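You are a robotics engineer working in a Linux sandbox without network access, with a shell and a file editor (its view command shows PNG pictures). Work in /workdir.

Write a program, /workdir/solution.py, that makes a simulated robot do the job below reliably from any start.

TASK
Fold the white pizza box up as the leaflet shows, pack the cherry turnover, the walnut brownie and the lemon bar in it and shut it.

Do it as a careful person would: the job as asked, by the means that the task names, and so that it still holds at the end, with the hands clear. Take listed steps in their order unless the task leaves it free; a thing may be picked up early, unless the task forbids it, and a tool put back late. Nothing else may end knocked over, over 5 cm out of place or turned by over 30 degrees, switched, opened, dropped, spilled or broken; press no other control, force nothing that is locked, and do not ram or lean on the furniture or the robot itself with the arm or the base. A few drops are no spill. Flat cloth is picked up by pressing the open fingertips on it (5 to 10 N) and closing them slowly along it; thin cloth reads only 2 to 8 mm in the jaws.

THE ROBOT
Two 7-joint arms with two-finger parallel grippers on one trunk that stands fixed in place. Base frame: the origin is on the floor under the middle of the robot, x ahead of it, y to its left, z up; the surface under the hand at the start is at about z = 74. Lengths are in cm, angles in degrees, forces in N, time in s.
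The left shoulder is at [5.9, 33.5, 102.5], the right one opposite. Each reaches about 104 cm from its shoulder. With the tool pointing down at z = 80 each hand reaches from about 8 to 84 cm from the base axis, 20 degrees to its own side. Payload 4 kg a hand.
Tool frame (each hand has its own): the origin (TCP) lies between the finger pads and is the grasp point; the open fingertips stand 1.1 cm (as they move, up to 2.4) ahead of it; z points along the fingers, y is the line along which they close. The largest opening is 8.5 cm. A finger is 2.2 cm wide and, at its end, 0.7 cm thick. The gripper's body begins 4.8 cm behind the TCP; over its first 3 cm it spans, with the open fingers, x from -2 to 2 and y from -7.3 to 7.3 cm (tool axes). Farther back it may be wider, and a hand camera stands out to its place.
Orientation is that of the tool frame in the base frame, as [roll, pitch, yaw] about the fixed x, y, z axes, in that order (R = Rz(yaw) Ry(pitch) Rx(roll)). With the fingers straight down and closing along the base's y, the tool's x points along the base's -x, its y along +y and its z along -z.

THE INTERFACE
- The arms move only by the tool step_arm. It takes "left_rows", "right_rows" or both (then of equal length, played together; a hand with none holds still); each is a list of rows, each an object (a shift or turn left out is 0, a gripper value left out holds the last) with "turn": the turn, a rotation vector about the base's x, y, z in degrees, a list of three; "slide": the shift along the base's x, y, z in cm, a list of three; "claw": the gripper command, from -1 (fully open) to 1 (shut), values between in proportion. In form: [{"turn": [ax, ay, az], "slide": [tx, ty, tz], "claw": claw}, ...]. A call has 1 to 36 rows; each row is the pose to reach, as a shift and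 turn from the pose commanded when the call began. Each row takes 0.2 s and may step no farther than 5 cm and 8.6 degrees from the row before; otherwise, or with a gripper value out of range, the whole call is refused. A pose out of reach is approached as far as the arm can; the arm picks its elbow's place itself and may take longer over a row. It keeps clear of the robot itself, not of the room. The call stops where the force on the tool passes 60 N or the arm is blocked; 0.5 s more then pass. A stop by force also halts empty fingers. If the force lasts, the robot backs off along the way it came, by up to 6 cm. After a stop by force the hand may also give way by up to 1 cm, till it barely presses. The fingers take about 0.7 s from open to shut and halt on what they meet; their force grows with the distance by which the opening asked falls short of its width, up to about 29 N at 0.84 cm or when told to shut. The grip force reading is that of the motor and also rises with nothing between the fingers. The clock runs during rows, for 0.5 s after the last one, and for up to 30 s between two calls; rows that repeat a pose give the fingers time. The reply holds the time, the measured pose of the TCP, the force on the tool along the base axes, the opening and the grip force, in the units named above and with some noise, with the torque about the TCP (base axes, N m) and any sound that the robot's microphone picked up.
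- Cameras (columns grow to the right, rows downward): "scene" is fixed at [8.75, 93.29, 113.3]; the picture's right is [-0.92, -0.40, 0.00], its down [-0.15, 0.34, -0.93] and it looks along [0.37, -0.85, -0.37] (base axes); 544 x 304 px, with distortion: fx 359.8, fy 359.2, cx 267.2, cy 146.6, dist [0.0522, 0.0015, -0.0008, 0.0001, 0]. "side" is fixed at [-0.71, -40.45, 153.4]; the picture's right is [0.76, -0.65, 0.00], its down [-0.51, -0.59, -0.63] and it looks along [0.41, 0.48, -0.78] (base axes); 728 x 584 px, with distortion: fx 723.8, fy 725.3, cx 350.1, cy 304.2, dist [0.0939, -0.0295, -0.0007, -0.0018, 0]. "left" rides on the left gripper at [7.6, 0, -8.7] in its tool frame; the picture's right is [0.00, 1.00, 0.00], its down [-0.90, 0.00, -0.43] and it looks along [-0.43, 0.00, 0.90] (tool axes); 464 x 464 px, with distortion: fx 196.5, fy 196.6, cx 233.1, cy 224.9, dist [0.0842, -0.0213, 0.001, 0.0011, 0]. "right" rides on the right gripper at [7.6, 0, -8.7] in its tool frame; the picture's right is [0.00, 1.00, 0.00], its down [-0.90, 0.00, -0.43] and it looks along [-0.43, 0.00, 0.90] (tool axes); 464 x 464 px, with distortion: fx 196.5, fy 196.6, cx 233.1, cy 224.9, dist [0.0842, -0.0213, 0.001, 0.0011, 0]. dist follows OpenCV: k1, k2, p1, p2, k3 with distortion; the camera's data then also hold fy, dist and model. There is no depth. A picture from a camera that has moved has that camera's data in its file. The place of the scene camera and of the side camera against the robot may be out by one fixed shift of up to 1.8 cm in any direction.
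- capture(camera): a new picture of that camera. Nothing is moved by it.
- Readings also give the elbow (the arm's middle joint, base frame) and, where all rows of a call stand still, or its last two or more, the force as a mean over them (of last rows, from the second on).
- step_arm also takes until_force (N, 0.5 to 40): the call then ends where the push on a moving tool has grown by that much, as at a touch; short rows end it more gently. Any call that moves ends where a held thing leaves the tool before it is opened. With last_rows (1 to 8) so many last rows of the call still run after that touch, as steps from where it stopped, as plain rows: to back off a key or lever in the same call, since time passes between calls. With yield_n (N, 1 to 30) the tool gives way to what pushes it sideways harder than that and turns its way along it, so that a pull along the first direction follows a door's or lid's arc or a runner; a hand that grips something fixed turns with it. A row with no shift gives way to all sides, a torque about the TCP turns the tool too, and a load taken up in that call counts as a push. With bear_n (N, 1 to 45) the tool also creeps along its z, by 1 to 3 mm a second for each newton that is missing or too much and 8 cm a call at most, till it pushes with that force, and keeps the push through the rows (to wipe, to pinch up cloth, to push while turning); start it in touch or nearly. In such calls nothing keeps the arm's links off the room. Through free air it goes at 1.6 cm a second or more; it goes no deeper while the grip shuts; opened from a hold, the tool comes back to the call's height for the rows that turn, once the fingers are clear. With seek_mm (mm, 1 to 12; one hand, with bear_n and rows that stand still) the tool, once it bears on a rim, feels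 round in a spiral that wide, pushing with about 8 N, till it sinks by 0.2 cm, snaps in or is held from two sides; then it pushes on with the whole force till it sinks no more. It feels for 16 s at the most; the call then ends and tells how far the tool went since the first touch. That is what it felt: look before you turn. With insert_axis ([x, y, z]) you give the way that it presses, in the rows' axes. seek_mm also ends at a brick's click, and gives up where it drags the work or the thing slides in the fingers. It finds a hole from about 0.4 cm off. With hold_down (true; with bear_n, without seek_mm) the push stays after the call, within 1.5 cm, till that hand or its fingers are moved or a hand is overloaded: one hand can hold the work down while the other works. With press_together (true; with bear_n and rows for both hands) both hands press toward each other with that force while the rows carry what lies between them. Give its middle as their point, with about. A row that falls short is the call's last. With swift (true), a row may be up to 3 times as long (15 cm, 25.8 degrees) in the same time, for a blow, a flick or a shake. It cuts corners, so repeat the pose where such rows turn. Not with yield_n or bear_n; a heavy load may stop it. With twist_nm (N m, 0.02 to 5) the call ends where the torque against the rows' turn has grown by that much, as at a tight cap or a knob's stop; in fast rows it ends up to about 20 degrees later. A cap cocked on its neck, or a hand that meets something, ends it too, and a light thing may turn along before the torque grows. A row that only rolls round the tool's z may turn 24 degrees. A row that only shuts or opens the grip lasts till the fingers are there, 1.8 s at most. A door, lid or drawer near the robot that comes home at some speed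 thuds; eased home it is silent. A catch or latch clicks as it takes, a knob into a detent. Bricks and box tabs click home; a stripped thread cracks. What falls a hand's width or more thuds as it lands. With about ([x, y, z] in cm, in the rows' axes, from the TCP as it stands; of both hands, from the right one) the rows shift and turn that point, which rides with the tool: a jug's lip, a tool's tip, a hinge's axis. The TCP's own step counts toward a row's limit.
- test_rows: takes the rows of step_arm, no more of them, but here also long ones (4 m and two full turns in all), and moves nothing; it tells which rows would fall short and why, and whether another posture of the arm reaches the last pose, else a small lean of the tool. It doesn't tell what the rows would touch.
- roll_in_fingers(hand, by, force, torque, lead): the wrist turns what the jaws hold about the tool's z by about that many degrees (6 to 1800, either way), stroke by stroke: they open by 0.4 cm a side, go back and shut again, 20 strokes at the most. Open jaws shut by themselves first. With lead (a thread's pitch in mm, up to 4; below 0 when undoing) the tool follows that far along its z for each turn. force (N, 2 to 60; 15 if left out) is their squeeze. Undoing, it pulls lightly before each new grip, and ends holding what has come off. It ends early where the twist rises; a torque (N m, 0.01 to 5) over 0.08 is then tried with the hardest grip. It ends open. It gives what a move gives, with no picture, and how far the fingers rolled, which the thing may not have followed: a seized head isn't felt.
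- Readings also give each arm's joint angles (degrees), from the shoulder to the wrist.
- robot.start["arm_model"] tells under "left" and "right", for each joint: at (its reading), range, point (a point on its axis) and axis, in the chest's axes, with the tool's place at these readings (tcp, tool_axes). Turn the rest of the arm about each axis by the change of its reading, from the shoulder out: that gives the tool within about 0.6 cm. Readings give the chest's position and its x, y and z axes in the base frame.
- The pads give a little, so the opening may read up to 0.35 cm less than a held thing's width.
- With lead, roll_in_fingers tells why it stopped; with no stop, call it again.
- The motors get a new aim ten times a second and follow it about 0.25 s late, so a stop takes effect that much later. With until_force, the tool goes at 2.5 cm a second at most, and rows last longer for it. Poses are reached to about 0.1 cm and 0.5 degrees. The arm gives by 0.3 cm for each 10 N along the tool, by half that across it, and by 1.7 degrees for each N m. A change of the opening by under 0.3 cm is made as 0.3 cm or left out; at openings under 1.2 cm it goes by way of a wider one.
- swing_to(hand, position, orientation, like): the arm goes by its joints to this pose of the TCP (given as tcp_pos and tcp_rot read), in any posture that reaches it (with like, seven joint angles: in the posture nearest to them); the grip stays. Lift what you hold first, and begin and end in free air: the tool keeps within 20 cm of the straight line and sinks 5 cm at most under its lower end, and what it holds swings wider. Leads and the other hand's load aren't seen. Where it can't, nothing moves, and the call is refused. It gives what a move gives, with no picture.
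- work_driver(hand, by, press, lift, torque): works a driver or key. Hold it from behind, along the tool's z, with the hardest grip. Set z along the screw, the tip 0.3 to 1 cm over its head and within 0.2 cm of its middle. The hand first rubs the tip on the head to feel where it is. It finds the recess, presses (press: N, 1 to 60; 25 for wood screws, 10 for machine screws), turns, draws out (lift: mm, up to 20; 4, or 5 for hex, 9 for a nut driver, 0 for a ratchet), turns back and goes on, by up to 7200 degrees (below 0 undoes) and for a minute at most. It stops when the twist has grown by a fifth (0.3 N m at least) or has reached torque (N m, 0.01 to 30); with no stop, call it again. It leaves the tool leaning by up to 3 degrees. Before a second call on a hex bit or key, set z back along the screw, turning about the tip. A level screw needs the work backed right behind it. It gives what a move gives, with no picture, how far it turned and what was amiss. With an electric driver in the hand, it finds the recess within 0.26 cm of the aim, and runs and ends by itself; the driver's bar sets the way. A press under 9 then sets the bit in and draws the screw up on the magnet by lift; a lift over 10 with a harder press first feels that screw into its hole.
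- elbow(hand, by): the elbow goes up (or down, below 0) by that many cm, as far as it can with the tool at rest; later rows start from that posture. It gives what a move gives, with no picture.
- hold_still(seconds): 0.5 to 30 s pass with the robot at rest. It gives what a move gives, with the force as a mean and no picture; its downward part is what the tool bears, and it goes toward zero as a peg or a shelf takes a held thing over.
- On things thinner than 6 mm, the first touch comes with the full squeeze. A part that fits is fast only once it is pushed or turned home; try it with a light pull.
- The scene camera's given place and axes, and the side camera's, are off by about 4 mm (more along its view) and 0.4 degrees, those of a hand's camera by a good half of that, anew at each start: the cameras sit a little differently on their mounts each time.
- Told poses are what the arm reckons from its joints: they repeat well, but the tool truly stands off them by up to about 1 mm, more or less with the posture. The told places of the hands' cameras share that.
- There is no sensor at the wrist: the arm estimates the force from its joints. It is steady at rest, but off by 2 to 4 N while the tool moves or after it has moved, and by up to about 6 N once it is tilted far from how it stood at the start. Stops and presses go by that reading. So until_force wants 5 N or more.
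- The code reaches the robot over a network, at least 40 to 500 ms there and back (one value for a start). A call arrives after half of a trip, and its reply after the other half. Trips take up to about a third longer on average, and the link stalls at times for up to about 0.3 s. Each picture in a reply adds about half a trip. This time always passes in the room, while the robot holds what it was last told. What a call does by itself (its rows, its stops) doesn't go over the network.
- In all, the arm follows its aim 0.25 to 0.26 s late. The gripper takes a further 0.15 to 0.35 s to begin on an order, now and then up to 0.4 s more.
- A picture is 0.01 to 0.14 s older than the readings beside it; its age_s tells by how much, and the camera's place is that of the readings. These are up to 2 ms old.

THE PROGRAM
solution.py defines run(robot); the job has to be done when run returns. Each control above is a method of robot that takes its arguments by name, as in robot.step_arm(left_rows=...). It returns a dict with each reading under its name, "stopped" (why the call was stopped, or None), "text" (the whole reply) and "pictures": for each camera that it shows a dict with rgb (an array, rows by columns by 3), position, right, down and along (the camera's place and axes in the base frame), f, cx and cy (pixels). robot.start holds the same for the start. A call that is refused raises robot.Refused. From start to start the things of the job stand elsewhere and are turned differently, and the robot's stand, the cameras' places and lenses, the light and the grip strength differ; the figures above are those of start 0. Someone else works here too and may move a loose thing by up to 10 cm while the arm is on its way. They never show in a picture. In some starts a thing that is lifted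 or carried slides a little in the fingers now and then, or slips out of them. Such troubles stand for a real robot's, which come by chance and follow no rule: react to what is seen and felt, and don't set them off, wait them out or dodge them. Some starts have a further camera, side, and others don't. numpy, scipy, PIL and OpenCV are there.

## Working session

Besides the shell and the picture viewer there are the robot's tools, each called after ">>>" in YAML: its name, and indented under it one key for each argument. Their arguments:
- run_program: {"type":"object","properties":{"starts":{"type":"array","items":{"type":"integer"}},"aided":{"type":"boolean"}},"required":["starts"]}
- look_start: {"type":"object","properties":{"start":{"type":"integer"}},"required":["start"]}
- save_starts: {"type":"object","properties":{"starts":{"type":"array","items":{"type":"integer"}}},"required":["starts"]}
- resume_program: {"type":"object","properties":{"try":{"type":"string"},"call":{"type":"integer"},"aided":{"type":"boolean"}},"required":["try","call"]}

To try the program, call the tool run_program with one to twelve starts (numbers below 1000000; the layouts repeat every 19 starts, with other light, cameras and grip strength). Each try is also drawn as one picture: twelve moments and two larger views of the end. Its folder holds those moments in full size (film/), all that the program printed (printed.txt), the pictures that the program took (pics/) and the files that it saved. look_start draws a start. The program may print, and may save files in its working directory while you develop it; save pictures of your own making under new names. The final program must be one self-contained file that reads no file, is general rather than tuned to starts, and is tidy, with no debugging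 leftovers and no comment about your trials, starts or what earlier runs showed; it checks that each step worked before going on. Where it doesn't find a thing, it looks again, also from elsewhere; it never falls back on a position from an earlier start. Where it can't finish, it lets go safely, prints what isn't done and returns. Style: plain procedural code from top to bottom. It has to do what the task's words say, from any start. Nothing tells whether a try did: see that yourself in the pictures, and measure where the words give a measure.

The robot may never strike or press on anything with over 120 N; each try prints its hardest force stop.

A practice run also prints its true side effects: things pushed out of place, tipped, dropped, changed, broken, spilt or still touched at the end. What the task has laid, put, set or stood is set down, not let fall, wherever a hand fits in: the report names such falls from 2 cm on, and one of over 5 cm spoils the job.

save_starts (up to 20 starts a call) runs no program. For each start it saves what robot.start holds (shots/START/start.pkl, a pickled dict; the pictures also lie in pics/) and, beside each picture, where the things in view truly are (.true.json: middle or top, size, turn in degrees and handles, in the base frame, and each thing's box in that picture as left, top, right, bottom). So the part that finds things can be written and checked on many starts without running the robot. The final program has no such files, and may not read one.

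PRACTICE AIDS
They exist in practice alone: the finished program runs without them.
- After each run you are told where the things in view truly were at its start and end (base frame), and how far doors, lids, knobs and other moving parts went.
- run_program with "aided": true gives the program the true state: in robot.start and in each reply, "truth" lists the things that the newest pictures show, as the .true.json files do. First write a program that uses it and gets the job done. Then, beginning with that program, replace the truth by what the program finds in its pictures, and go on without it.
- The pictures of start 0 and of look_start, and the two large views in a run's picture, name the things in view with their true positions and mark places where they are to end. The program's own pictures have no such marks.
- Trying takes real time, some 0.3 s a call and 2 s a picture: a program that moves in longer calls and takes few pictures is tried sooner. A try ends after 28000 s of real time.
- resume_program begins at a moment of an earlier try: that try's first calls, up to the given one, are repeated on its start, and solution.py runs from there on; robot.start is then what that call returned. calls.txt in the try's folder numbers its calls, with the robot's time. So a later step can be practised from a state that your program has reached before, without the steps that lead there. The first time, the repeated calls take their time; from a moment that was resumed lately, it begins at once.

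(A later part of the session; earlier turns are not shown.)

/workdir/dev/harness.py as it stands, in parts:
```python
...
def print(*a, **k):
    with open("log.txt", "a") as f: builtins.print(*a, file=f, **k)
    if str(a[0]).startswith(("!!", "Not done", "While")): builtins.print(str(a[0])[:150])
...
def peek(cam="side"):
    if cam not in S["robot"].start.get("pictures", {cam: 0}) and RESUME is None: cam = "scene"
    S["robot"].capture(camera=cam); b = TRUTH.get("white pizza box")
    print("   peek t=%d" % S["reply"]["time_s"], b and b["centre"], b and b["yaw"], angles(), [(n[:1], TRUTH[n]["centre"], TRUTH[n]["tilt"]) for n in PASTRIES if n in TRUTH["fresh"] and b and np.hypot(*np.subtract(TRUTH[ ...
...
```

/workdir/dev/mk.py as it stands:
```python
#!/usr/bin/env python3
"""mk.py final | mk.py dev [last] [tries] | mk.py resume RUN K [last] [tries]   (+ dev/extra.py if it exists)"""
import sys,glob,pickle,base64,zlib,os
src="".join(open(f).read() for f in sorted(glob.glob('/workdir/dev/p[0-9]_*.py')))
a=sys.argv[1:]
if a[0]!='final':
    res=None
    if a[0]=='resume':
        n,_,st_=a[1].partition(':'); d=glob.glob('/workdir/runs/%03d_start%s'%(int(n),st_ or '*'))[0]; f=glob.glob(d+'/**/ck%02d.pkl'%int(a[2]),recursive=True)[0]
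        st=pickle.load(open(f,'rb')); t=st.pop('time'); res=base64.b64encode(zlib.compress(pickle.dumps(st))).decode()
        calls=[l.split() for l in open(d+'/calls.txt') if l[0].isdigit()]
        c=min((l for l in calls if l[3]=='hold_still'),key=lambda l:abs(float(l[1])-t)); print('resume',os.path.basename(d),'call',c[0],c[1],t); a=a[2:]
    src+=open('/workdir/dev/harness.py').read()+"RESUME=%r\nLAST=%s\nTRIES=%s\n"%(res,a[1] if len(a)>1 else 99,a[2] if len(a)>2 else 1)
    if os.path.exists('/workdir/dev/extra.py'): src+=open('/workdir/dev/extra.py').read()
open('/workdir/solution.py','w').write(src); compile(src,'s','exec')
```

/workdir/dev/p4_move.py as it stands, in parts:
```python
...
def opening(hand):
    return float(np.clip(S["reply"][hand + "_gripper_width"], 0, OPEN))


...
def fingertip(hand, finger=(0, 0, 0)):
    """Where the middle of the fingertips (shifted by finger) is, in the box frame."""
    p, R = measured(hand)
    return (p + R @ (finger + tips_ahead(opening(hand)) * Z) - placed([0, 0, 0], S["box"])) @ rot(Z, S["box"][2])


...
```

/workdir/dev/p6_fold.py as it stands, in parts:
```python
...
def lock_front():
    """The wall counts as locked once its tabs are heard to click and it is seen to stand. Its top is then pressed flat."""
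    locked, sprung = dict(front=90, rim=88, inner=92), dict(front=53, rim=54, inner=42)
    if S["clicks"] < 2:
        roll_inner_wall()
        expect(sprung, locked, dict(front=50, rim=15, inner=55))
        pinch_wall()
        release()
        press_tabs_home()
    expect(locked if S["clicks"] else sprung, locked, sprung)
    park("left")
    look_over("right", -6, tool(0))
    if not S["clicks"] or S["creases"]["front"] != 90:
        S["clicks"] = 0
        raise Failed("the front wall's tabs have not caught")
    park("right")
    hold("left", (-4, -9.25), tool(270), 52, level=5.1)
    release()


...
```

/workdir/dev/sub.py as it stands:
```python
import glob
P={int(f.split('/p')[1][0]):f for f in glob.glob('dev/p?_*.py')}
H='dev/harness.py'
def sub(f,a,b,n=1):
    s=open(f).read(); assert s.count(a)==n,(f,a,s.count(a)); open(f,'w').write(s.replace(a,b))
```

>>> resume_program:
  try: "053_start233"
  call: 183
  aided: true

```text
start 233: the program ran to its end; ended at 705 s after 60 calls; force stops 0; side effects: none; picture: runs/063_start233/film.png
truly, at the start (base frame, cm): white pizza box middle [49.3, 17.8, 74.1], turned -16.0 degrees; cherry turnover middle [60.3, -2.5, 75.0], turned -10.0 degrees; white pizza box inside top [49.4, 18.0, 74.3], turned -16.0 degrees; walnut brownie middle [69.4, -12.1, 74.9], turned 168.0 degrees; lemon bar middle [42.9, -8.3, 75.0], turned -20.0 degrees; white pizza box back wall middle [52.7, 29.4, 74.1], turned to -0.0 degrees (shut 90.0, open 0.0); white pizza box lid middle [55.9, 40.5, 74.1], turned to 0.0 degrees (shut 90.0, open 0.0); white pizza box left back ear middle [41.6, 32.6, 74.1], turned to 0.0 degrees (shut 90.0, open 0.0); white pizza box left lid wing middle [45.8, 43.8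, 74.1], turned to 0.0 degrees (shut 90.0, open 0.0); white pizza box inner wall middle [44.5, 1.0, 74.1], turned to 0.0 degrees (shut 90.0, open 0.0); white pizza box right back ear middle [63.8, 26.2, 74.1], turned to 0.0 degrees (shut 90.0, open 0.0); white pizza box right front ear middle [57.1, 2.9, 74.1], turned to -0.0 degrees (shut 90.0, open 0.0); white pizza box right lid wing middle [66.1, 37.9, 74.1], turned to 0.0 degrees (shut 90.0, open 0.0); white pizza box wall top middle [45.2, 3.6, 74.1], turned to -0.0 degrees (shut 90.0, open 0.0); white pizza box left side middle [38.2, 21.0, 74.1], turned to 0.0 degrees (shut 90.0, open 0.0); white pizza box lid flap middle [59.0, 51.2, 74.1], turned to 0.0 degrees (shut 90.0, open 0.0)
truly, at the end (base frame, cm): white pizza box middle [45.0, 19.8, 74.2], turned 0.0 degrees; cherry turnover middle [60.3, -2.5, 75.0], turned -10.0 degrees; white pizza box inside top [45.0, 20.0, 74.3], turned 0.0 degrees; walnut brownie middle [69.4, -12.1, 74.9], turned 168.0 degrees; lemon bar middle [42.9, -8.3, 75.0], turned -20.0 degrees; white pizza box wall top middle [45.0, 10.5, 78.9], turned to 93.5 degrees (shut 90.0, open 0.0); white pizza box front wall middle [45.0, 10.1, 76.6], turned to 89.4 degrees (shut 90.0, open 0.0); white pizza box inner wall middle [45.0, 10.8, 76.5], turned to 85.6 degrees (shut 90.0, open 0.0); white pizza box left side middle [35.9, 19.8, 76.6], turned to 89.8 degrees (shut 90.0, open 0.0); white pizza box right side middle [54.2, 19.8, 76.6], turned to 89.8 degrees (shut 90.0, open 0.0); white pizza box left back ear middle [38.6, 29.0, 76.6], turned to 93.9 degrees (shut 90.0, open 0.0); white pizza box right back ear middle [51.5, 28.9, 76.6], turned to 95.1 degrees (shut 90.0,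 open 0.0); white pizza box back wall middle [45.1, 31.9, 74.2], turned to -0.2 degrees (shut 90.0, open 0.0); white pizza box lid middle [45.1, 43.4, 74.1], turned to 0.1 degrees (shut 90.0, open 0.0); white pizza box left lid wing middle [34.5, 43.8, 74.2], turned to 0.0 degrees (shut 90.0, open 0.0); white pizza box right lid wing middle [55.7, 43.7, 74.2], turned to 0.1 degrees (shut 90.0, open 0.0)
truly, parts that move: white pizza box back wall turns from 90 (shut) to 0 (open) degrees: -0 at the start, -1.9 to 2 on the way, -0.2 at the end; white pizza box lid turns from 90 (shut) to 0 (open) degrees: 0 at the start, -0.9 to 0.1 on the way, 0.1 at the end; white pizza box left back ear turns from 90 (shut) to 0 (open) degrees: 0 at the start, 0 to 94 on the way, 93.9 at the end; white pizza box left lid wing turns from 90 (shut) to 0 (open) degrees: 0 at the start, 0 to 0 on the way, 0 at the end; white pizza box inner wall turns from 90 (shut) to 0 (open) degrees: 0 at the start, 0 to 119.5 on the way, 85.6 at the end; white pizza box right back ear turns from 90 (shut) to 0 (open) degrees: 0 at the start, 0 to 95.3 on the way, 95.1 at the end; white pizza box right front ear turns from 90 (shut) to 0 (open) degrees: -0 at the start, -0 to 93.6 on the way, 89.6 at the end; white pizza box right lid wing turns from 90 (shut) to 0 (open) degrees: 0 at the start, 0 to 0.1 on the way, 0.1 at the end
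!! While locking the front wall: the inner wall has sprung up between the fingers. t=562
```

```bash
cd /workdir; cat $(find runs/063_start233 -name log.txt) | sed -e 's/LBE=[0-9-]* //; s/RBE=[0-9-]* //' | cut -c1-250; ls runs/063_start233/pics | grep png | tr '\n' ' '
```

```text
== 6 locking the front wall t=557.2
!! While locking the front wall: the inner wall has sprung up between the fingers. t=562 ['lock_front', 'pinch_wall']
   peek t=562 [44.8, 20.1, 74.3] 0.0 FW=71 IW=96 LFE=88 LS=88 RFE=88 RS=88 WT=22 []
   place None edge 31.0
   creases -> {'front': 50, 'rim': 15, 'inner': 55} FW=52 IW=58 LFE=86 LS=88 RFE=86 RS=89 WT=27
   look l t=587 [44.97 20.18  0.64] err [0.07 0.08 0.64] moved 0.3 103/0.98 FW=52 IW=58 LFE=86 LS=88 RFE=86 RS=89 WT=27
   press l [-0.4  1.2 34.6] [ 0.37 -0.04  1.61] [-0.01  5.    0.57]
   >> t=612 STOP stopped in row 24 (right hand): the held thing left the tool; the commanded pose is now the measured one L [-0.2, 1.3, 2.6] R [-0.3, 1.3, -0.4]
   rolled [ 0.13 -8.84  0.76] 1.6   peek t=617 [44.9, 20.3, 74.1] 1.0 FW=90 IW=111 LFE=90 LS=88 RFE=90 RS=89 WT=59 []
   >> t=634 heard: click, click
   >> t=634 STOP stopped in row 5 (right hand): the held thing left the tool; the commanded pose is now the measured one L [-0.3, 3.2, 3.8] R [0.0, -0.8, 1.3]
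   press l [ 2.1  3.6 46.4] [ 0.98 -0.47  2.72] [ 7.07 -8.83  4.99]
   look r t=656 [45.07 19.91  0.46] err [-0.03  0.01  0.46] moved 0.3 139/0.98 FW=89 IW=86 LFE=90 LS=90 RFE=90 RS=90 WT=93
   look l t=668 [45.   19.85  0.45] err [-0.1  -0.05  0.45] moved 0.1 91/0.98 FW=89 IW=86 LFE=90 LS=90 RFE=90 RS=90 WT=93
   press l [ 1.3  1.2 53.8] [ 0.95 -0.72  2.69] [-4.16 -9.41  4.96]
   peek t=704 [45.0, 19.8, 74.2] 0.0 FW=89 IW=86 LFE=90 LS=90 RFE=90 RS=90 WT=94 []
227_side.png 239_left.png 253_side.png 273_right.png 277_left.png 287_side.png 
```

```bash
cd /workdir; python3 - <<'EOF'
import sys; sys.path.insert(0,'dev')
from sub import *
sub(P[6], "dict(front=50, rim=15, inner=55)", "dict(front=52, rim=27, inner=58)")
EOF
cat > dev/extra.py <<'EOF'

_roll, _pinch = roll_inner_wall, pinch_wall
def roll_inner_wall():
    _roll(); print("   rolled", fingertip("right"), opening("right"), end=""); peek()
def pinch_wall():
    _pinch(); print("   pinched", fingertip("right"), opening("right"), end=""); peek()
EOF
python3 dev/mk.py dev 6 3
```

```text
(no output)
```

>>> run_program:
  starts: [207,208,211,215,223,235,218,226,228,236]
  aided: true

```text
start 207: the program ran to its end; ended at 607 s after 228 calls; force stops 0; side effects: none; picture: runs/064_start207/film.png
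truly, at the start (base frame, cm): white pizza box middle [44.7, 24.3, 74.1], turned 16.0 degrees; cherry turnover middle [40.6, -6.7, 75.0], turned 170.0 degrees; white pizza box inside top [44.6, 24.5, 74.3], turned 16.0 degrees; walnut brownie middle [53.3, -17.8, 74.9], turned -118.0 degrees; lemon bar middle [65.7, -7.3, 75.0], turned 7.0 degrees; white pizza box right side middle [55.8, 27.4, 74.1], turned to 0.0 degrees (shut 90.0, open 0.0); white pizza box front wall middle [47.9, 12.7, 74.1], turned to -0.0 degrees (shut 90.0, open 0.0); white pizza box right front ear middle [59.1, 15.6, 74.1], turned to -0.0 degrees (shut 90.0, open 0.0); white pizza box wall top middle [48.7, 10.1, 74.1], turned to -0.0 degrees (shut 90.0, open 0.0); white pizza box back wall middle [41.5, 36.0, 74.1], turned to -0.0 degrees (shut 90.0, open 0.0); white pizza box left side middle [33.5, 21.2, 74.1], turned to 0.0 degrees (shut 90.0, open 0.0); white pizza box right back ear middle [52.6, 39.0, 74.1], turned to 0.0 degrees (shut 90.0, open 0.0); white pizza box inner wall middle [49.4, 7.5, 74.1], turned to 0.0 degrees (shut 90.0, open 0.0); white pizza box left front ear middle [36.8, 9.4, 74.1], turned to -0.0 degrees (shut 90.0, open 0.0); box leaflet middle [77.7, 27.6, 87.3], turned -100.0 degrees; white pizza box left back ear middle [30.3, 32.8, 74.1], turned to 0.0 degrees (shut 90.0, open 0.0)
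truly, at the end (base frame, cm): white pizza box middle [45.6, 22.1, 74.2], turned 0.0 degrees; cherry turnover middle [40.6, -6.7, 75.0], turned 170.0 degrees; white pizza box inside top [45.6, 22.2, 74.3], turned 0.0 degrees; walnut brownie middle [53.3, -17.8, 74.9], turned -118.0 degrees; lemon bar middle [65.7, -7.3, 75.0], turned 7.0 degrees; white pizza box wall top middle [45.7, 12.7, 78.9], turned to 94.9 degrees (shut 90.0, open 0.0); white pizza box front wall middle [45.7, 12.4, 76.6], turned to 89.5 degrees (shut 90.0, open 0.0); white pizza box inner wall middle [45.7, 13.1, 76.5], turned to 84.2 degrees (shut 90.0, open 0.0); white pizza box left side middle [36.5, 22.0, 76.6], turned to 90.5 degrees (shut 90.0, open 0.0); white pizza box right side middle [54.8, 22.1, 76.6], turned to 90.5 degrees (shut 90.0, open 0.0); white pizza box left back ear middle [39.1, 31.1, 76.5], turned to 95.8 degrees (shut 90.0, open 0.0); white pizza box right back ear middle [52.0, 31.2, 76.5], turned to 95.5 degrees (shut 90.0, open 0.0); white pizza box back wall middle [45.6, 34.1, 74.2], turned to -0.2 degrees (shut 90.0, open 0.0); white pizza box lid middle [45.5, 45.7, 74.1], turned to 0.1 degrees (shut 90.0, open 0.0); white pizza box left lid wing middle [34.9, 46.0, 74.2], turned to 0.0 degrees (shut 90.0, open 0.0); white pizza box right lid wing middle [56.1, 46.1, 74.2], turned to 0.0 degrees (shut 90.0, open 0.0)
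truly, parts that move: white pizza box right side turns from 90 (shut) to 0 (open) degrees: 0 at the start, 0 to 152.9 on the way, 90.5 at the end; white pizza box front wall turns from 90 (shut) to 0 (open) degrees: -0 at the start, -0 to 90.8 on the way, 89.5 at the end; white pizza box right front ear turns from 90 (shut) to 0 (open) degrees: -0 at the start, -52.9 to 140.9 on the way, 89.6 at the end; white pizza box wall top turns from 90 (shut) to 0 (open) degrees: -0 at the start, -0 to 97.7 on the way, 94.9 at the end; white pizza box back wall turns from 90 (shut) to 0 (open) degrees: -0 at the start, -1.3 to 0.4 on the way, -0.2 at the end; white pizza box left side turns from 90 (shut) to 0 (open) degrees: 0 at the start, 0 to 152.7 on the way, 90.5 at the end; white pizza box right back ear turns from 90 (shut) to 0 (open) degrees: 0 at the start, -52.8 to 160.9 on the way, 95.5 at the end; white pizza box inner wall turns from 90 (shut) to 0 (open) degrees: 0 at the start, 0 to 108.8 on the way, 84.2 at the end

start 208: the program ran to its end; ended at 618 s after 249 calls; force stops 0; side effects: none; picture: runs/064_start208/film.png
truly, at the start (base frame, cm): white pizza box middle [52.6, 15.0, 74.1], turned -24.0 degrees; cherry turnover middle [44.0, -24.8, 75.0], turned 26.0 degrees; white pizza box inside top [52.7, 15.1, 74.3], turned -24.0 degrees; walnut brownie middle [41.4, -12.0, 74.9], turned -164.0 degrees; lemon bar middle [53.2, -16.8, 75.0], turned 4.0 degrees; white pizza box front wall middle [47.7, 3.9, 74.1], turned to -0.0 degrees (shut 90.0, open 0.0); white pizza box left front ear middle [37.1, 8.5, 74.1], turned to -0.0 degrees (shut 90.0, open 0.0); white pizza box left side middle [42.1, 19.7, 74.1], turned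 to 0.0 degrees (shut 90.0, open 0.0); white pizza box wall top middle [46.6, 1.4, 74.1], turned to -0.0 degrees (shut 90.0, open 0.0); white pizza box inner wall middle [45.5, -1.0, 74.1], turned to 0.0 degrees (shut 90.0, open 0.0); white pizza box right front ear middle [58.2, -0.9, 74.1], turned to -0.0 degrees (shut 90.0, open 0.0); white pizza box right side middle [63.2, 10.3, 74.1], turned to 0.0 degrees (shut 90.0, open 0.0); white pizza box back wall middle [57.5, 26.0, 74.1], turned to -0.0 degrees (shut 90.0, open 0.0); white pizza box left back ear middle [47.0, 30.7, 74.1], turned to 0.0 degrees (shut 90.0, open 0.0); white pizza box right back ear middle [68.1, 21.3, 74.1], turned to 0.0 degrees (shut 90.0, open 0.0)
truly, at the end (base frame, cm): white pizza box middle [45.8, 16.2, 74.2], turned 0.0 degrees; cherry turnover middle [44.0, -24.8, 75.0], turned 26.0 degrees; white pizza box inside top [45.8, 16.4, 74.3], turned 0.0 degrees; walnut brownie middle [41.4, -12.0, 74.9], turned -164.0 degrees; lemon bar middle [53.2, -16.8, 75.0], turned 4.0 degrees; white pizza box wall top middle [45.7, 6.8, 78.9], turned to 94.9 degrees (shut 90.0, open 0.0); white pizza box front wall middle [45.7, 6.5, 76.6], turned to 89.4 degrees (shut 90.0, open 0.0); white pizza box inner wall middle [45.7, 7.2, 76.5], turned to 84.3 degrees (shut 90.0, open 0.0); white pizza box left side middle [36.6, 16.2, 76.6], turned to 90.0 degrees (shut 90.0, open 0.0); white pizza box right side middle [54.9, 16.2, 76.6], turned to 89.8 degrees (shut 90.0, open 0.0); white pizza box left back ear middle [39.4, 25.3, 76.5], turned to 94.1 degrees (shut 90.0, open 0.0); white pizza box right back ear middle [52.3, 25.3, 76.6], turned to 93.7 degrees (shut 90.0, open 0.0); white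 pizza box back wall middle [45.8, 28.3, 74.2], turned to -0.1 degrees (shut 90.0, open 0.0); white pizza box lid middle [45.9, 39.8, 74.1], turned to 0.1 degrees (shut 90.0, open 0.0); white pizza box left lid wing middle [35.3, 40.2, 74.2], turned to 0.0 degrees (shut 90.0, open 0.0); white pizza box right lid wing middle [56.5, 40.1, 74.2], turned to 0.0 degrees (shut 90.0, open 0.0)
truly, parts that move: white pizza box front wall turns from 90 (shut) to 0 (open) degrees: -0 at the start, -0 to 90.8 on the way, 89.4 at the end; white pizza box left front ear turns from 90 (shut) to 0 (open) degrees: -0 at the start, -37.6 to 139.7 on the way, 89.6 at the end; white pizza box left side turns from 90 (shut) to 0 (open) degrees: 0 at the start, 0 to 148.8 on the way, 90 at the end; white pizza box wall top turns from 90 (shut) to 0 (open) degrees: -0 at the start, -0 to 97.2 on the way, 94.9 at the end; white pizza box inner wall turns from 90 (shut) to 0 (open) degrees: 0 at the start, 0 to 109.3 on the way, 84.3 at the end; white pizza box right front ear turns from 90 (shut) to 0 (open) degrees: -0 at the start, -27.9 to 139 on the way, 89.6 at the end; white pizza box right side turns from 90 (shut) to 0 (open) degrees: 0 at the start, 0 to 146.4 on the way, 89.8 at the end; white pizza box back wall turns from 90 (shut) to 0 (open) degrees: -0 at the start, -1.3 to 0.4 on the way, -0.1 at the end
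!! While raising the front wall: something lies in the way of the fingers. t=418

start 211: the program ran to its end; ended at 607 s after 227 calls; force stops 0; side effects: none; picture: runs/064_start211/film.png
truly, at the start (base frame, cm): white pizza box middle [58.9, 25.8, 74.1], turned 25.0 degrees; cherry turnover middle [41.6, -15.9, 75.0], turned -150.0 degrees; white pizza box inside top [58.8, 26.0, 74.3], turned 25.0 degrees; walnut brownie middle [54.9, -23.3, 74.9], turned -125.0 degrees; lemon bar middle [56.2, -2.3, 75.0], turned 88.0 degrees; white pizza box left back ear middle [43.3, 31.9, 74.1], turned to 0.0 degrees (shut 90.0, open 0.0); white pizza box left side middle [48.4, 21.0, 74.1], turned to 0.0 degrees (shut 90.0, open 0.0); white pizza box back wall middle [53.8, 36.8, 74.1], turned to -0.0 degrees (shut 90.0, open 0.0); white pizza box left lid wing middle [39.2, 43.1, 74.1], turned to 0.0 degrees (shut 90.0, open 0.0); white pizza box left front ear middle [53.5, 9.9, 74.1], turned to -0.0 degrees (shut 90.0, open 0.0); white pizza box lid middle [48.9, 47.3, 74.1], turned to 0.0 degrees (shut 90.0, open 0.0); white pizza box front wall middle [63.9, 14.9, 74.1], turned to -0.0 degrees (shut 90.0, open 0.0); white pizza box right back ear middle [64.3, 41.6, 74.1], turned to 0.0 degrees (shut 90.0, open 0.0); white pizza box right side middle [69.4, 30.7, 74.1], turned to 0.0 degrees (shut 90.0, open 0.0); white pizza box wall top middle [65.1, 12.4, 74.1], turned to -0.0 degrees (shut 90.0, open 0.0); white pizza box inner wall middle [66.2, 10.0, 74.1], turned to 0.0 degrees (shut 90.0, open 0.0)
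truly, at the end (base frame, cm): white pizza box middle [45.9, 26.1, 74.2], turned 0.0 degrees; cherry turnover middle [41.6, -15.9, 75.0], turned -150.0 degrees; white pizza box inside top [45.9, 26.2, 74.3], turned 0.0 degrees; walnut brownie middle [54.9, -23.3, 74.9], turned -125.0 degrees; lemon bar middle [56.2, -2.3, 75.0], turned 88.0 degrees; white pizza box wall top middle [45.9, 16.7, 78.9], turned to 92.9 degrees (shut 90.0, open 0.0); white pizza box front wall middle [45.8, 16.4, 76.6], turned to 89.4 degrees (shut 90.0, open 0.0); white pizza box inner wall middle [45.9, 17.1, 76.6], turned to 86.2 degrees (shut 90.0, open 0.0); white pizza box left side middle [36.8, 26.1, 76.6], turned to 89.7 degrees (shut 90.0, open 0.0); white pizza box right side middle [55.1, 26.0, 76.6], turned to 89.7 degrees (shut 90.0, open 0.0); white pizza box left back ear middle [39.5, 35.2, 76.6], turned to 94.8 degrees (shut 90.0, open 0.0); white pizza box right back ear middle [52.5, 35.1, 76.6], turned to 94.1 degrees (shut 90.0, open 0.0); white pizza box back wall middle [46.0, 38.1, 74.2], turned to -0.1 degrees (shut 90.0, open 0.0); white pizza box lid middle [46.1, 49.7, 74.1], turned to 0.1 degrees (shut 90.0, open 0.0); white pizza box left lid wing middle [35.6, 50.1, 74.2], turned to 0.0 degrees (shut 90.0, open 0.0); white pizza box right lid wing middle [56.7, 49.9, 74.2], turned to 0.1 degrees (shut 90.0, open 0.0)
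truly, parts that move: white pizza box left back ear turns from 90 (shut) to 0 (open) degrees: 0 at the start, -30.2 to 159.7 on the way, 94.8 at the end; white pizza box left side turns from 90 (shut) to 0 (open) degrees: 0 at the start, 0 to 147.2 on the way, 89.7 at the end; white pizza box back wall turns from 90 (shut) to 0 (open) degrees: -0 at the start, -0.9 to 0.4 on the way, -0.1 at the end; white pizza box left lid wing turns from 90 (shut) to 0 (open) degrees: 0 at the start, 0 to 0 on the way, 0 at the end; white pizza box left front ear turns from 90 (shut) to 0 (open) degrees: -0 at the start, -30.3 to 140.7 on the way, 89.6 at the end; white pizza box lid turns from 90 (shut) to 0 (open) degrees: 0 at the start, -0.4 to 0.1 on the way, 0.1 at the end; white pizza box front wall turns from 90 (shut) to 0 (open) degrees: -0 at the start, -0 to 92 on the way, 89.4 at the end; white pizza box right back ear turns from 90 (shut) to 0 (open) degrees: 0 at the start, -28 to 158 on the way, 94.1 at the end

start 215: the program ran to its end; ended at 659 s after 237 calls; force stops 0; side effects: none; picture: runs/064_start215/film.png
truly, at the start (base frame, cm): white pizza box middle [47.6, 16.9, 74.1], turned -14.0 degrees; cherry turnover middle [43.2, -26.2, 75.0], turned -92.0 degrees; white pizza box inside top [47.7, 17.0, 74.3], turned -14.0 degrees; walnut brownie middle [42.9, -16.7, 74.9], turned 158.0 degrees; lemon bar middle [63.7, -9.9, 75.0], turned -116.0 degrees; white pizza box front wall middle [44.8, 5.2, 74.1], turned to -0.0 degrees (shut 90.0, open 0.0); white pizza box wall top middle [44.1, 2.5, 74.1], turned to -0.0 degrees (shut 90.0, open 0.0); white pizza box inner wall middle [43.5, -0.1, 74.1], turned to 0.0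 degrees (shut 90.0, open 0.0); white pizza box left front ear middle [33.5, 7.8, 74.1], turned to -0.0 degrees (shut 90.0, open 0.0); white pizza box left side middle [36.4, 19.6, 74.1], turned to 0.0 degrees (shut 90.0, open 0.0); white pizza box right front ear middle [55.9, 2.2, 74.1], turned to -0.0 degrees (shut 90.0, open 0.0); white pizza box right side middle [58.9, 14.1, 74.1], turned to 0.0 degrees (shut 90.0, open 0.0); white pizza box back wall middle [50.5, 28.6, 74.1], turned to -0.0 degrees (shut 90.0, open 0.0); white pizza box left back ear middle [39.3, 31.3, 74.1], turned to 0.0 degrees (shut 90.0, open 0.0); white pizza box right back ear middle [61.7, 25.8, 74.1], turned to 0.0 degrees (shut 90.0, open 0.0)
truly, at the end (base frame, cm): white pizza box middle [45.9, 15.2, 74.2], turned 0.0 degrees; cherry turnover middle [43.2, -26.2, 75.0], turned -92.0 degrees; white pizza box inside top [45.9, 15.4, 74.3], turned 0.0 degrees; walnut brownie middle [42.9, -16.7, 74.9], turned 158.0 degrees; lemon bar middle [63.7, -9.9, 75.0], turned -116.0 degrees; white pizza box wall top middle [45.8, 5.9, 78.9], turned to 92.6 degrees (shut 90.0, open 0.0); white pizza box inner wall middle [45.8, 6.2, 76.6], turned to 86.5 degrees (shut 90.0, open 0.0); white pizza box front wall middle [45.8, 5.5, 76.6], turned to 89.4 degrees (shut 90.0, open 0.0); white pizza box left side middle [36.7, 15.3, 76.6], turned to 89.7 degrees (shut 90.0, open 0.0); white pizza box right side middle [55.0, 15.2, 76.6], turned to 89.7 degrees (shut 90.0, open 0.0); white pizza box left back ear middle [39.5, 24.4, 76.6], turned to 93.8 degrees (shut 90.0, open 0.0); white pizza box right back ear middle [52.4, 24.3, 76.6], turned to 94.9 degrees (shut 90.0, open 0.0); white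 pizza box back wall middle [46.0, 27.3, 74.2], turned to -0.1 degrees (shut 90.0, open 0.0); white pizza box lid middle [46.0, 38.8, 74.1], turned to 0.1 degrees (shut 90.0, open 0.0); white pizza box left lid wing middle [35.4, 39.2, 74.2], turned to 0.0 degrees (shut 90.0, open 0.0); white pizza box right lid wing middle [56.6, 39.1, 74.2], turned to 0.0 degrees (shut 90.0, open 0.0)
truly, parts that move: white pizza box front wall turns from 90 (shut) to 0 (open) degrees: -0 at the start, -0 to 91.4 on the way, 89.4 at the end; white pizza box wall top turns from 90 (shut) to 0 (open) degrees: -0 at the start, -0 to 93.9 on the way, 92.6 at the end; white pizza box inner wall turns from 90 (shut) to 0 (open) degrees: 0 at the start, 0 to 120.2 on the way, 86.5 at the end; white pizza box left front ear turns from 90 (shut) to 0 (open) degrees: -0 at the start, -36.6 to 139.1 on the way, 89.6 at the end; white pizza box left side turns from 90 (shut) to 0 (open) degrees: 0 at the start, 0 to 148.6 on the way, 89.7 at the end; white pizza box right front ear turns from 90 (shut) to 0 (open) degrees: -0 at the start, -37.2 to 139.8 on the way, 89.6 at the end; white pizza box right side turns from 90 (shut) to 0 (open) degrees: 0 at the start, 0 to 148.8 on the way, 89.7 at the end; white pizza box back wall turns from 90 (shut) to 0 (open) degrees: -0 at the start, -0.9 to 0.4 on the way, -0.1 at the end

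start 223: the program ran to its end; ended at 628 s after 213 calls; force stops 0; side effects: none; picture: runs/064_start223/film.png
truly, at the start (base frame, cm): white pizza box middle [51.4, 12.1, 74.1], turned 10.0 degrees; cherry turnover middle [36.0, -24.5, 75.0], turned -105.0 degrees; white pizza box inside top [51.3, 12.2, 74.3], turned 10.0 degrees; walnut brownie middle [44.1, -21.7, 74.9], turned 64.0 degrees; lemon bar middle [63.5, -20.5, 75.0], turned -20.0 degrees; white pizza box right side middle [62.7, 14.1, 74.1], turned to 0.0 degrees (shut 90.0, open 0.0); white pizza box front wall middle [53.5, 0.2, 74.1], turned to -0.0 degrees (shut 90.0, open 0.0); white pizza box back wall middle [49.2, 24.0, 74.1], turned to -0.0 degrees (shut 90.0, open 0.0); white pizza box left side middle [40.0, 10.0, 74.1], turned to 0.0 degrees (shut 90.0, open 0.0); white pizza box wall top middle [54.0, -2.5, 74.1], turned to -0.0 degrees (shut 90.0, open 0.0); white pizza box right front ear middle [64.9, 2.1, 74.1], turned to -0.0 degrees (shut 90.0, open 0.0); white pizza box right back ear middle [60.6, 25.9, 74.1], turned to 0.0 degrees (shut 90.0, open 0.0); white pizza box inner wall middle [54.5, -5.2, 74.1], turned to 0.0 degrees (shut 90.0, open 0.0); white pizza box left front ear middle [42.2, -2.0, 74.1], turned to -0.0 degrees (shut 90.0, open 0.0); white pizza box left back ear middle [37.9, 21.8, 74.1], turned to 0.0 degrees (shut 90.0, open 0.0); box leaflet middle [83.4, 18.0, 87.3], turned -84.0 degrees
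truly, at the end (base frame, cm): white pizza box middle [45.7, 8.3, 74.2], turned 0.0 degrees; cherry turnover middle [36.0, -24.5, 75.0], turned -105.0 degrees; white pizza box inside top [45.7, 8.4, 74.3], turned 0.0 degrees; walnut brownie middle [44.1, -21.7, 74.9], turned 64.0 degrees; lemon bar middle [63.5, -20.5, 75.0], turned -20.0 degrees; white pizza box wall top middle [45.8, -1.1, 78.9], turned to 94.9 degrees (shut 90.0, open 0.0); white pizza box front wall middle [45.8, -1.4, 76.6], turned to 89.4 degrees (shut 90.0, open 0.0); white pizza box inner wall middle [45.8, -0.7, 76.5], turned to 84.3 degrees (shut 90.0, open 0.0); white pizza box left side middle [36.6, 8.2, 76.6], turned to 90.0 degrees (shut 90.0, open 0.0); white pizza box right side middle [54.9, 8.4, 76.6], turned to 90.2 degrees (shut 90.0, open 0.0); white pizza box left back ear middle [39.2, 17.3, 76.6], turned to 94.6 degrees (shut 90.0, open 0.0); white pizza box right back ear middle [52.1, 17.4, 76.5], turned to 95.7 degrees (shut 90.0, open 0.0); white pizza box back wall middle [45.6, 20.4, 74.2], turned to -0.1 degrees (shut 90.0, open 0.0); white pizza box lid middle [45.5, 31.9, 74.1], turned to 0.1 degrees (shut 90.0, open 0.0); white pizza box left lid wing middle [34.9, 32.1, 74.1], turned to 0.0 degrees (shut 90.0, open 0.0); white pizza box right lid wing middle [56.1, 32.3, 74.2], turned to 0.0 degrees (shut 90.0, open 0.0)
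truly, parts that move: white pizza box right side turns from 90 (shut) to 0 (open) degrees: 0 at the start, 0 to 154.1 on the way, 90.2 at the end; white pizza box front wall turns from 90 (shut) to 0 (open) degrees: -0 at the start, -0 to 90.7 on the way, 89.4 at the end; white pizza box back wall turns from 90 (shut) to 0 (open) degrees: -0 at the start, -1.1 to 0.4 on the way, -0.1 at the end; white pizza box left side turns from 90 (shut) to 0 (open) degrees: 0 at the start, 0 to 146.7 on the way, 90 at the end; white pizza box wall top turns from 90 (shut) to 0 (open) degrees: -0 at the start, -0 to 98.1 on the way, 94.9 at the end; white pizza box right front ear turns from 90 (shut) to 0 (open) degrees: -0 at the start, -57.1 to 141.9 on the way, 89.6 at the end; white pizza box right back ear turns from 90 (shut) to 0 (open) degrees: 0 at the start, -57.1 to 161.4 on the way, 95.7 at the end; white pizza box inner wall turns from 90 (shut) to 0 (open) degrees: 0 at the start, 0 to 108.7 on the way, 84.3 at the end

start 235: the program ran to its end; ended at 561 s after 227 calls; force stops 0; side effects: none; picture: runs/064_start235/film.png
truly, at the start (base frame, cm): white pizza box middle [58.0, 19.6, 74.1], turned 17.0 degrees; cherry turnover middle [51.0, -17.2, 75.0], turned 29.0 degrees; white pizza box inside top [57.9, 19.8, 74.3], turned 17.0 degrees; walnut brownie middle [68.2, -24.4, 74.9], turned 85.0 degrees; lemon bar middle [58.8, -7.1, 75.0], turned 150.0 degrees; white pizza box left side middle [46.9, 16.2, 74.1], turned to 0.0 degrees (shut 90.0, open 0.0); white pizza box left back ear middle [43.4, 27.7, 74.1], turned to 0.0 degrees (shut 90.0, open 0.0); white pizza box back wall middle [54.4, 31.2, 74.1], turned to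 -0.0 degrees (shut 90.0, open 0.0); white pizza box left lid wing middle [40.8, 39.4, 74.1], turned to 0.0 degrees (shut 90.0, open 0.0); white pizza box left front ear middle [50.5, 4.5, 74.1], turned to -0.0 degrees (shut 90.0, open 0.0); white pizza box lid middle [51.0, 42.2, 74.1], turned to 0.0 degrees (shut 90.0, open 0.0); white pizza box front wall middle [61.5, 8.1, 74.1], turned to -0.0 degrees (shut 90.0, open 0.0); white pizza box right side middle [69.0, 23.0, 74.1], turned to 0.0 degrees (shut 90.0, open 0.0); white pizza box right back ear middle [65.5, 34.5, 74.1], turned to 0.0 degrees (shut 90.0, open 0.0); white pizza box wall top middle [62.3, 5.5, 74.1], turned to -0.0 degrees (shut 90.0, open 0.0); white pizza box inner wall middle [63.1, 2.9, 74.1], turned to 0.0 degrees (shut 90.0, open 0.0)
truly, at the end (base frame, cm): white pizza box middle [48.7, 21.1, 74.2], turned 0.0 degrees; cherry turnover middle [51.0, -17.2, 75.0], turned 29.0 degrees; white pizza box inside top [48.7, 21.2, 74.3], turned 0.0 degrees; walnut brownie middle [68.2, -24.4, 74.9], turned 85.0 degrees; lemon bar middle [58.8, -7.1, 75.0], turned 150.0 degrees; white pizza box wall top middle [48.7, 11.7, 78.9], turned to 94.7 degrees (shut 90.0, open 0.0); white pizza box front wall middle [48.7, 11.4, 76.6], turned to 89.4 degrees (shut 90.0, open 0.0); white pizza box inner wall middle [48.7, 12.1, 76.5], turned to 84.5 degrees (shut 90.0, open 0.0); white pizza box left side middle [39.5, 21.0, 76.6], turned to 90.3 degrees (shut 90.0, open 0.0); white pizza box right side middle [57.8, 21.1, 76.6], turned to 90.3 degrees (shut 90.0, open 0.0); white pizza box left back ear middle [42.2, 30.1, 76.5], turned to 95.2 degrees (shut 90.0, open 0.0); white pizza box right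 back ear middle [55.1, 30.2, 76.5], turned to 94.4 degrees (shut 90.0, open 0.0); white pizza box back wall middle [48.6, 33.1, 74.2], turned to -0.1 degrees (shut 90.0, open 0.0); white pizza box lid middle [48.6, 44.7, 74.1], turned to 0.1 degrees (shut 90.0, open 0.0); white pizza box left lid wing middle [38.0, 45.0, 74.2], turned to 0.0 degrees (shut 90.0, open 0.0); white pizza box right lid wing middle [59.2, 45.0, 74.2], turned to 0.0 degrees (shut 90.0, open 0.0)
truly, parts that move: white pizza box left side turns from 90 (shut) to 0 (open) degrees: 0 at the start, 0 to 149.8 on the way, 90.3 at the end; white pizza box left back ear turns from 90 (shut) to 0 (open) degrees: 0 at the start, -41.4 to 160.6 on the way, 95.2 at the end; white pizza box back wall turns from 90 (shut) to 0 (open) degrees: -0 at the start, -0.8 to 0.4 on the way, -0.1 at the end; white pizza box left lid wing turns from 90 (shut) to 0 (open) degrees: 0 at the start, 0 to 0 on the way, 0 at the end; white pizza box left front ear turns from 90 (shut) to 0 (open) degrees: -0 at the start, -41.5 to 138.2 on the way, 89.6 at the end; white pizza box lid turns from 90 (shut) to 0 (open) degrees: 0 at the start, -0.4 to 0.1 on the way, 0.1 at the end; white pizza box front wall turns from 90 (shut) to 0 (open) degrees: -0 at the start, -0 to 91 on the way, 89.4 at the end; white pizza box right side turns from 90 (shut) to 0 (open) degrees: 0 at the start, 0 to 150.3 on the way, 90.3 at the end

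start 218: the program ran to its end; ended at 588 s after 216 calls; force stops 0; side effects: none; picture: runs/064_start218/film.png
truly, at the start (base frame, cm): white pizza box middle [52.4, 17.1, 74.1], turned 15.0 degrees; cherry turnover middle [66.7, -23.5, 75.0], turned -1.0 degrees; white pizza box inside top [52.4, 17.3, 74.3], turned 15.0 degrees; walnut brownie middle [46.2, -25.2, 74.9], turned 27.0 degrees; lemon bar middle [66.5, -32.0, 75.0], turned -47.0 degrees; white pizza box back wall middle [49.3, 28.8, 74.1], turned to -0.0 degrees (shut 90.0, open 0.0); white pizza box left side middle [41.2, 14.1, 74.1], turned to 0.0 degrees (shut 90.0, open 0.0); white pizza box left back ear middle [38.1, 25.7, 74.1], turned to 0.0 degrees (shut 90.0, open 0.0); white pizza box right side middle [63.6, 20.1, 74.1], turned to 0.0 degrees (shut 90.0, open 0.0); white pizza box right back ear middle [60.4, 31.7, 74.1], turned to 0.0 degrees (shut 90.0, open 0.0); white pizza box front wall middle [55.6, 5.5, 74.1], turned to -0.0 degrees (shut 90.0, open 0.0); white pizza box lid middle [46.3, 40.0, 74.1], turned to -0.0 degrees (shut 90.0, open 0.0); white pizza box wall top middle [56.3, 2.8, 74.1], turned to -0.0 degrees (shut 90.0, open 0.0); white pizza box left front ear middle [44.4, 2.3, 74.1], turned to -0.0 degrees (shut 90.0, open 0.0); white pizza box right front ear middle [66.8, 8.3, 74.1], turned to -0.0 degrees (shut 90.0, open 0.0); white pizza box left lid wing middle [36.0, 37.5, 74.1], turned to 0.0 degrees (shut 90.0, open 0.0)
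truly, at the end (base frame, cm): white pizza box middle [48.7, 8.2, 74.2], turned -1.0 degrees; cherry turnover middle [66.7, -23.5, 75.0], turned -1.0 degrees; white pizza box inside top [48.7, 8.3, 74.3], turned -1.0 degrees; walnut brownie middle [46.2, -25.2, 74.9], turned 27.0 degrees; lemon bar middle [66.5, -32.0, 75.0], turned -47.0 degrees; white pizza box wall top middle [48.6, -1.2, 78.9], turned to 90.8 degrees (shut 90.0, open 0.0); white pizza box inner wall middle [48.6, -0.8, 76.6], turned to 88.4 degrees (shut 90.0, open 0.0); white pizza box front wall middle [48.6, -1.5, 76.6], turned to 89.4 degrees (shut 90.0, open 0.0); white pizza box left side middle [39.6, 8.3, 76.6], turned to 89.5 degrees (shut 90.0, open 0.0); white pizza box right side middle [57.9, 8.0, 76.6], turned to 89.5 degrees (shut 90.0, open 0.0); white pizza box left back ear middle [42.4, 17.3, 76.6], turned to 95.1 degrees (shut 90.0, open 0.0); white pizza box right back ear middle [55.4, 17.2, 76.6], turned to 93.5 degrees (shut 90.0, open 0.0); white pizza box back wall middle [48.9, 20.2, 74.2], turned to -0.1 degrees (shut 90.0, open 0.0); white pizza box lid middle [49.1, 31.8, 74.1], turned to 0.1 degrees (shut 90.0, open 0.0); white pizza box left lid wing middle [38.5, 32.3, 74.2], turned to 0.0 degrees (shut 90.0, open 0.0); white pizza box right lid wing middle [59.7, 31.9, 74.1], turned to 0.0 degrees (shut 90.0, open 0.0)
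truly, parts that move: white pizza box back wall turns from 90 (shut) to 0 (open) degrees: -0 at the start, -0.8 to 0.3 on the way, -0.1 at the end; white pizza box left side turns from 90 (shut) to 0 (open) degrees: 0 at the start, 0 to 149 on the way, 89.5 at the end; white pizza box left back ear turns from 90 (shut) to 0 (open) degrees: 0 at the start, -38.5 to 159.4 on the way, 95.1 at the end; white pizza box right side turns from 90 (shut) to 0 (open) degrees: 0 at the start, 0 to 145.3 on the way, 89.5 at the end; white pizza box right back ear turns from 90 (shut) to 0 (open) degrees: 0 at the start, -25.8 to 158 on the way, 93.5 at the end; white pizza box front wall turns from 90 (shut) to 0 (open) degrees: -0 at the start, -0 to 91.4 on the way, 89.4 at the end; white pizza box lid turns from 90 (shut) to 0 (open) degrees: -0 at the start, -0.3 to 0.1 on the way, 0.1 at the end; white pizza box wall top turns from 90 (shut) to 0 (open) degrees: -0 at the start, -0 to 92.1 on the way, 90.8 at the end

start 226: the program ran to its end; ended at 568 s after 223 calls; force stops 0; side effects: none; picture: runs/064_start226/film.png
truly, at the start (base frame, cm): white pizza box middle [44.7, 24.3, 74.1], turned 16.0 degrees; cherry turnover middle [40.6, -6.7, 75.0], turned 170.0 degrees; white pizza box inside top [44.6, 24.5, 74.3], turned 16.0 degrees; walnut brownie middle [53.3, -17.8, 74.9], turned -118.0 degrees; lemon bar middle [65.7, -7.3, 75.0], turned 7.0 degrees; white pizza box right side middle [55.8, 27.4, 74.1], turned to 0.0 degrees (shut 90.0, open 0.0); white pizza box back wall middle [41.5, 36.0, 74.1], turned to -0.0 degrees (shut 90.0, open 0.0); white pizza box right back ear middle [52.6, 39.0, 74.1], turned to 0.0 degrees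 (shut 90.0, open 0.0); white pizza box front wall middle [47.9, 12.7, 74.1], turned to -0.0 degrees (shut 90.0, open 0.0); white pizza box left side middle [33.5, 21.2, 74.1], turned to 0.0 degrees (shut 90.0, open 0.0); white pizza box right front ear middle [59.1, 15.6, 74.1], turned to -0.0 degrees (shut 90.0, open 0.0); white pizza box wall top middle [48.7, 10.1, 74.1], turned to -0.0 degrees (shut 90.0, open 0.0); white pizza box left back ear middle [30.3, 32.8, 74.1], turned to 0.0 degrees (shut 90.0, open 0.0); white pizza box inner wall middle [49.4, 7.5, 74.1], turned to 0.0 degrees (shut 90.0, open 0.0); white pizza box left front ear middle [36.8, 9.4, 74.1], turned to -0.0 degrees (shut 90.0, open 0.0); box leaflet middle [77.7, 27.6, 87.3], turned -100.0 degrees
truly, at the end (base frame, cm): white pizza box middle [45.7, 21.4, 74.2], turned 0.0 degrees; cherry turnover middle [40.6, -6.7, 75.0], turned 170.0 degrees; white pizza box inside top [45.7, 21.5, 74.3], turned 0.0 degrees; walnut brownie middle [53.3, -17.8, 74.9], turned -118.0 degrees; lemon bar middle [65.7, -7.3, 75.0], turned 7.0 degrees; white pizza box wall top middle [45.7, 12.0, 78.9], turned to 93.3 degrees (shut 90.0, open 0.0); white pizza box inner wall middle [45.7, 12.4, 76.6], turned to 85.9 degrees (shut 90.0, open 0.0); white pizza box front wall middle [45.7, 11.7, 76.6], turned to 89.4 degrees (shut 90.0, open 0.0); white pizza box left side middle [36.5, 21.4, 76.6], turned to 89.8 degrees (shut 90.0, open 0.0); white pizza box right side middle [54.8, 21.3, 76.6], turned to 89.8 degrees (shut 90.0, open 0.0); white pizza box left back ear middle [39.2, 30.5, 76.6], turned to 95.2 degrees (shut 90.0, open 0.0); white pizza box right back ear middle [52.2, 30.4, 76.6],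 turned to 94.8 degrees (shut 90.0, open 0.0); white pizza box back wall middle [45.7, 33.4, 74.2], turned to -0.2 degrees (shut 90.0, open 0.0); white pizza box lid middle [45.8, 45.0, 74.1], turned to 0.1 degrees (shut 90.0, open 0.0); white pizza box left lid wing middle [35.2, 45.3, 74.2], turned to 0.0 degrees (shut 90.0, open 0.0); white pizza box right lid wing middle [56.3, 45.3, 74.2], turned to 0.1 degrees (shut 90.0, open 0.0)
truly, parts that move: white pizza box right side turns from 90 (shut) to 0 (open) degrees: 0 at the start, 0 to 152.2 on the way, 89.8 at the end; white pizza box back wall turns from 90 (shut) to 0 (open) degrees: -0 at the start, -1.8 to 0.4 on the way, -0.2 at the end; white pizza box right back ear turns from 90 (shut) to 0 (open) degrees: 0 at the start, -50.5 to 159.3 on the way, 94.8 at the end; white pizza box front wall turns from 90 (shut) to 0 (open) degrees: -0 at the start, -0 to 91 on the way, 89.4 at the end; white pizza box left side turns from 90 (shut) to 0 (open) degrees: 0 at the start, 0 to 146.7 on the way, 89.8 at the end; white pizza box right front ear turns from 90 (shut) to 0 (open) degrees: -0 at the start, -50.5 to 141.9 on the way, 89.6 at the end; white pizza box wall top turns from 90 (shut) to 0 (open) degrees: -0 at the start, -0 to 94.6 on the way, 93.3 at the end; white pizza box left back ear turns from 90 (shut) to 0 (open) degrees: 0 at the start, -27.9 to 159.6 on the way, 95.2 at the end

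start 228: the program ran to its end; ended at 609 s after 225 calls; force stops 0; side effects: none; picture: runs/064_start228/film.png
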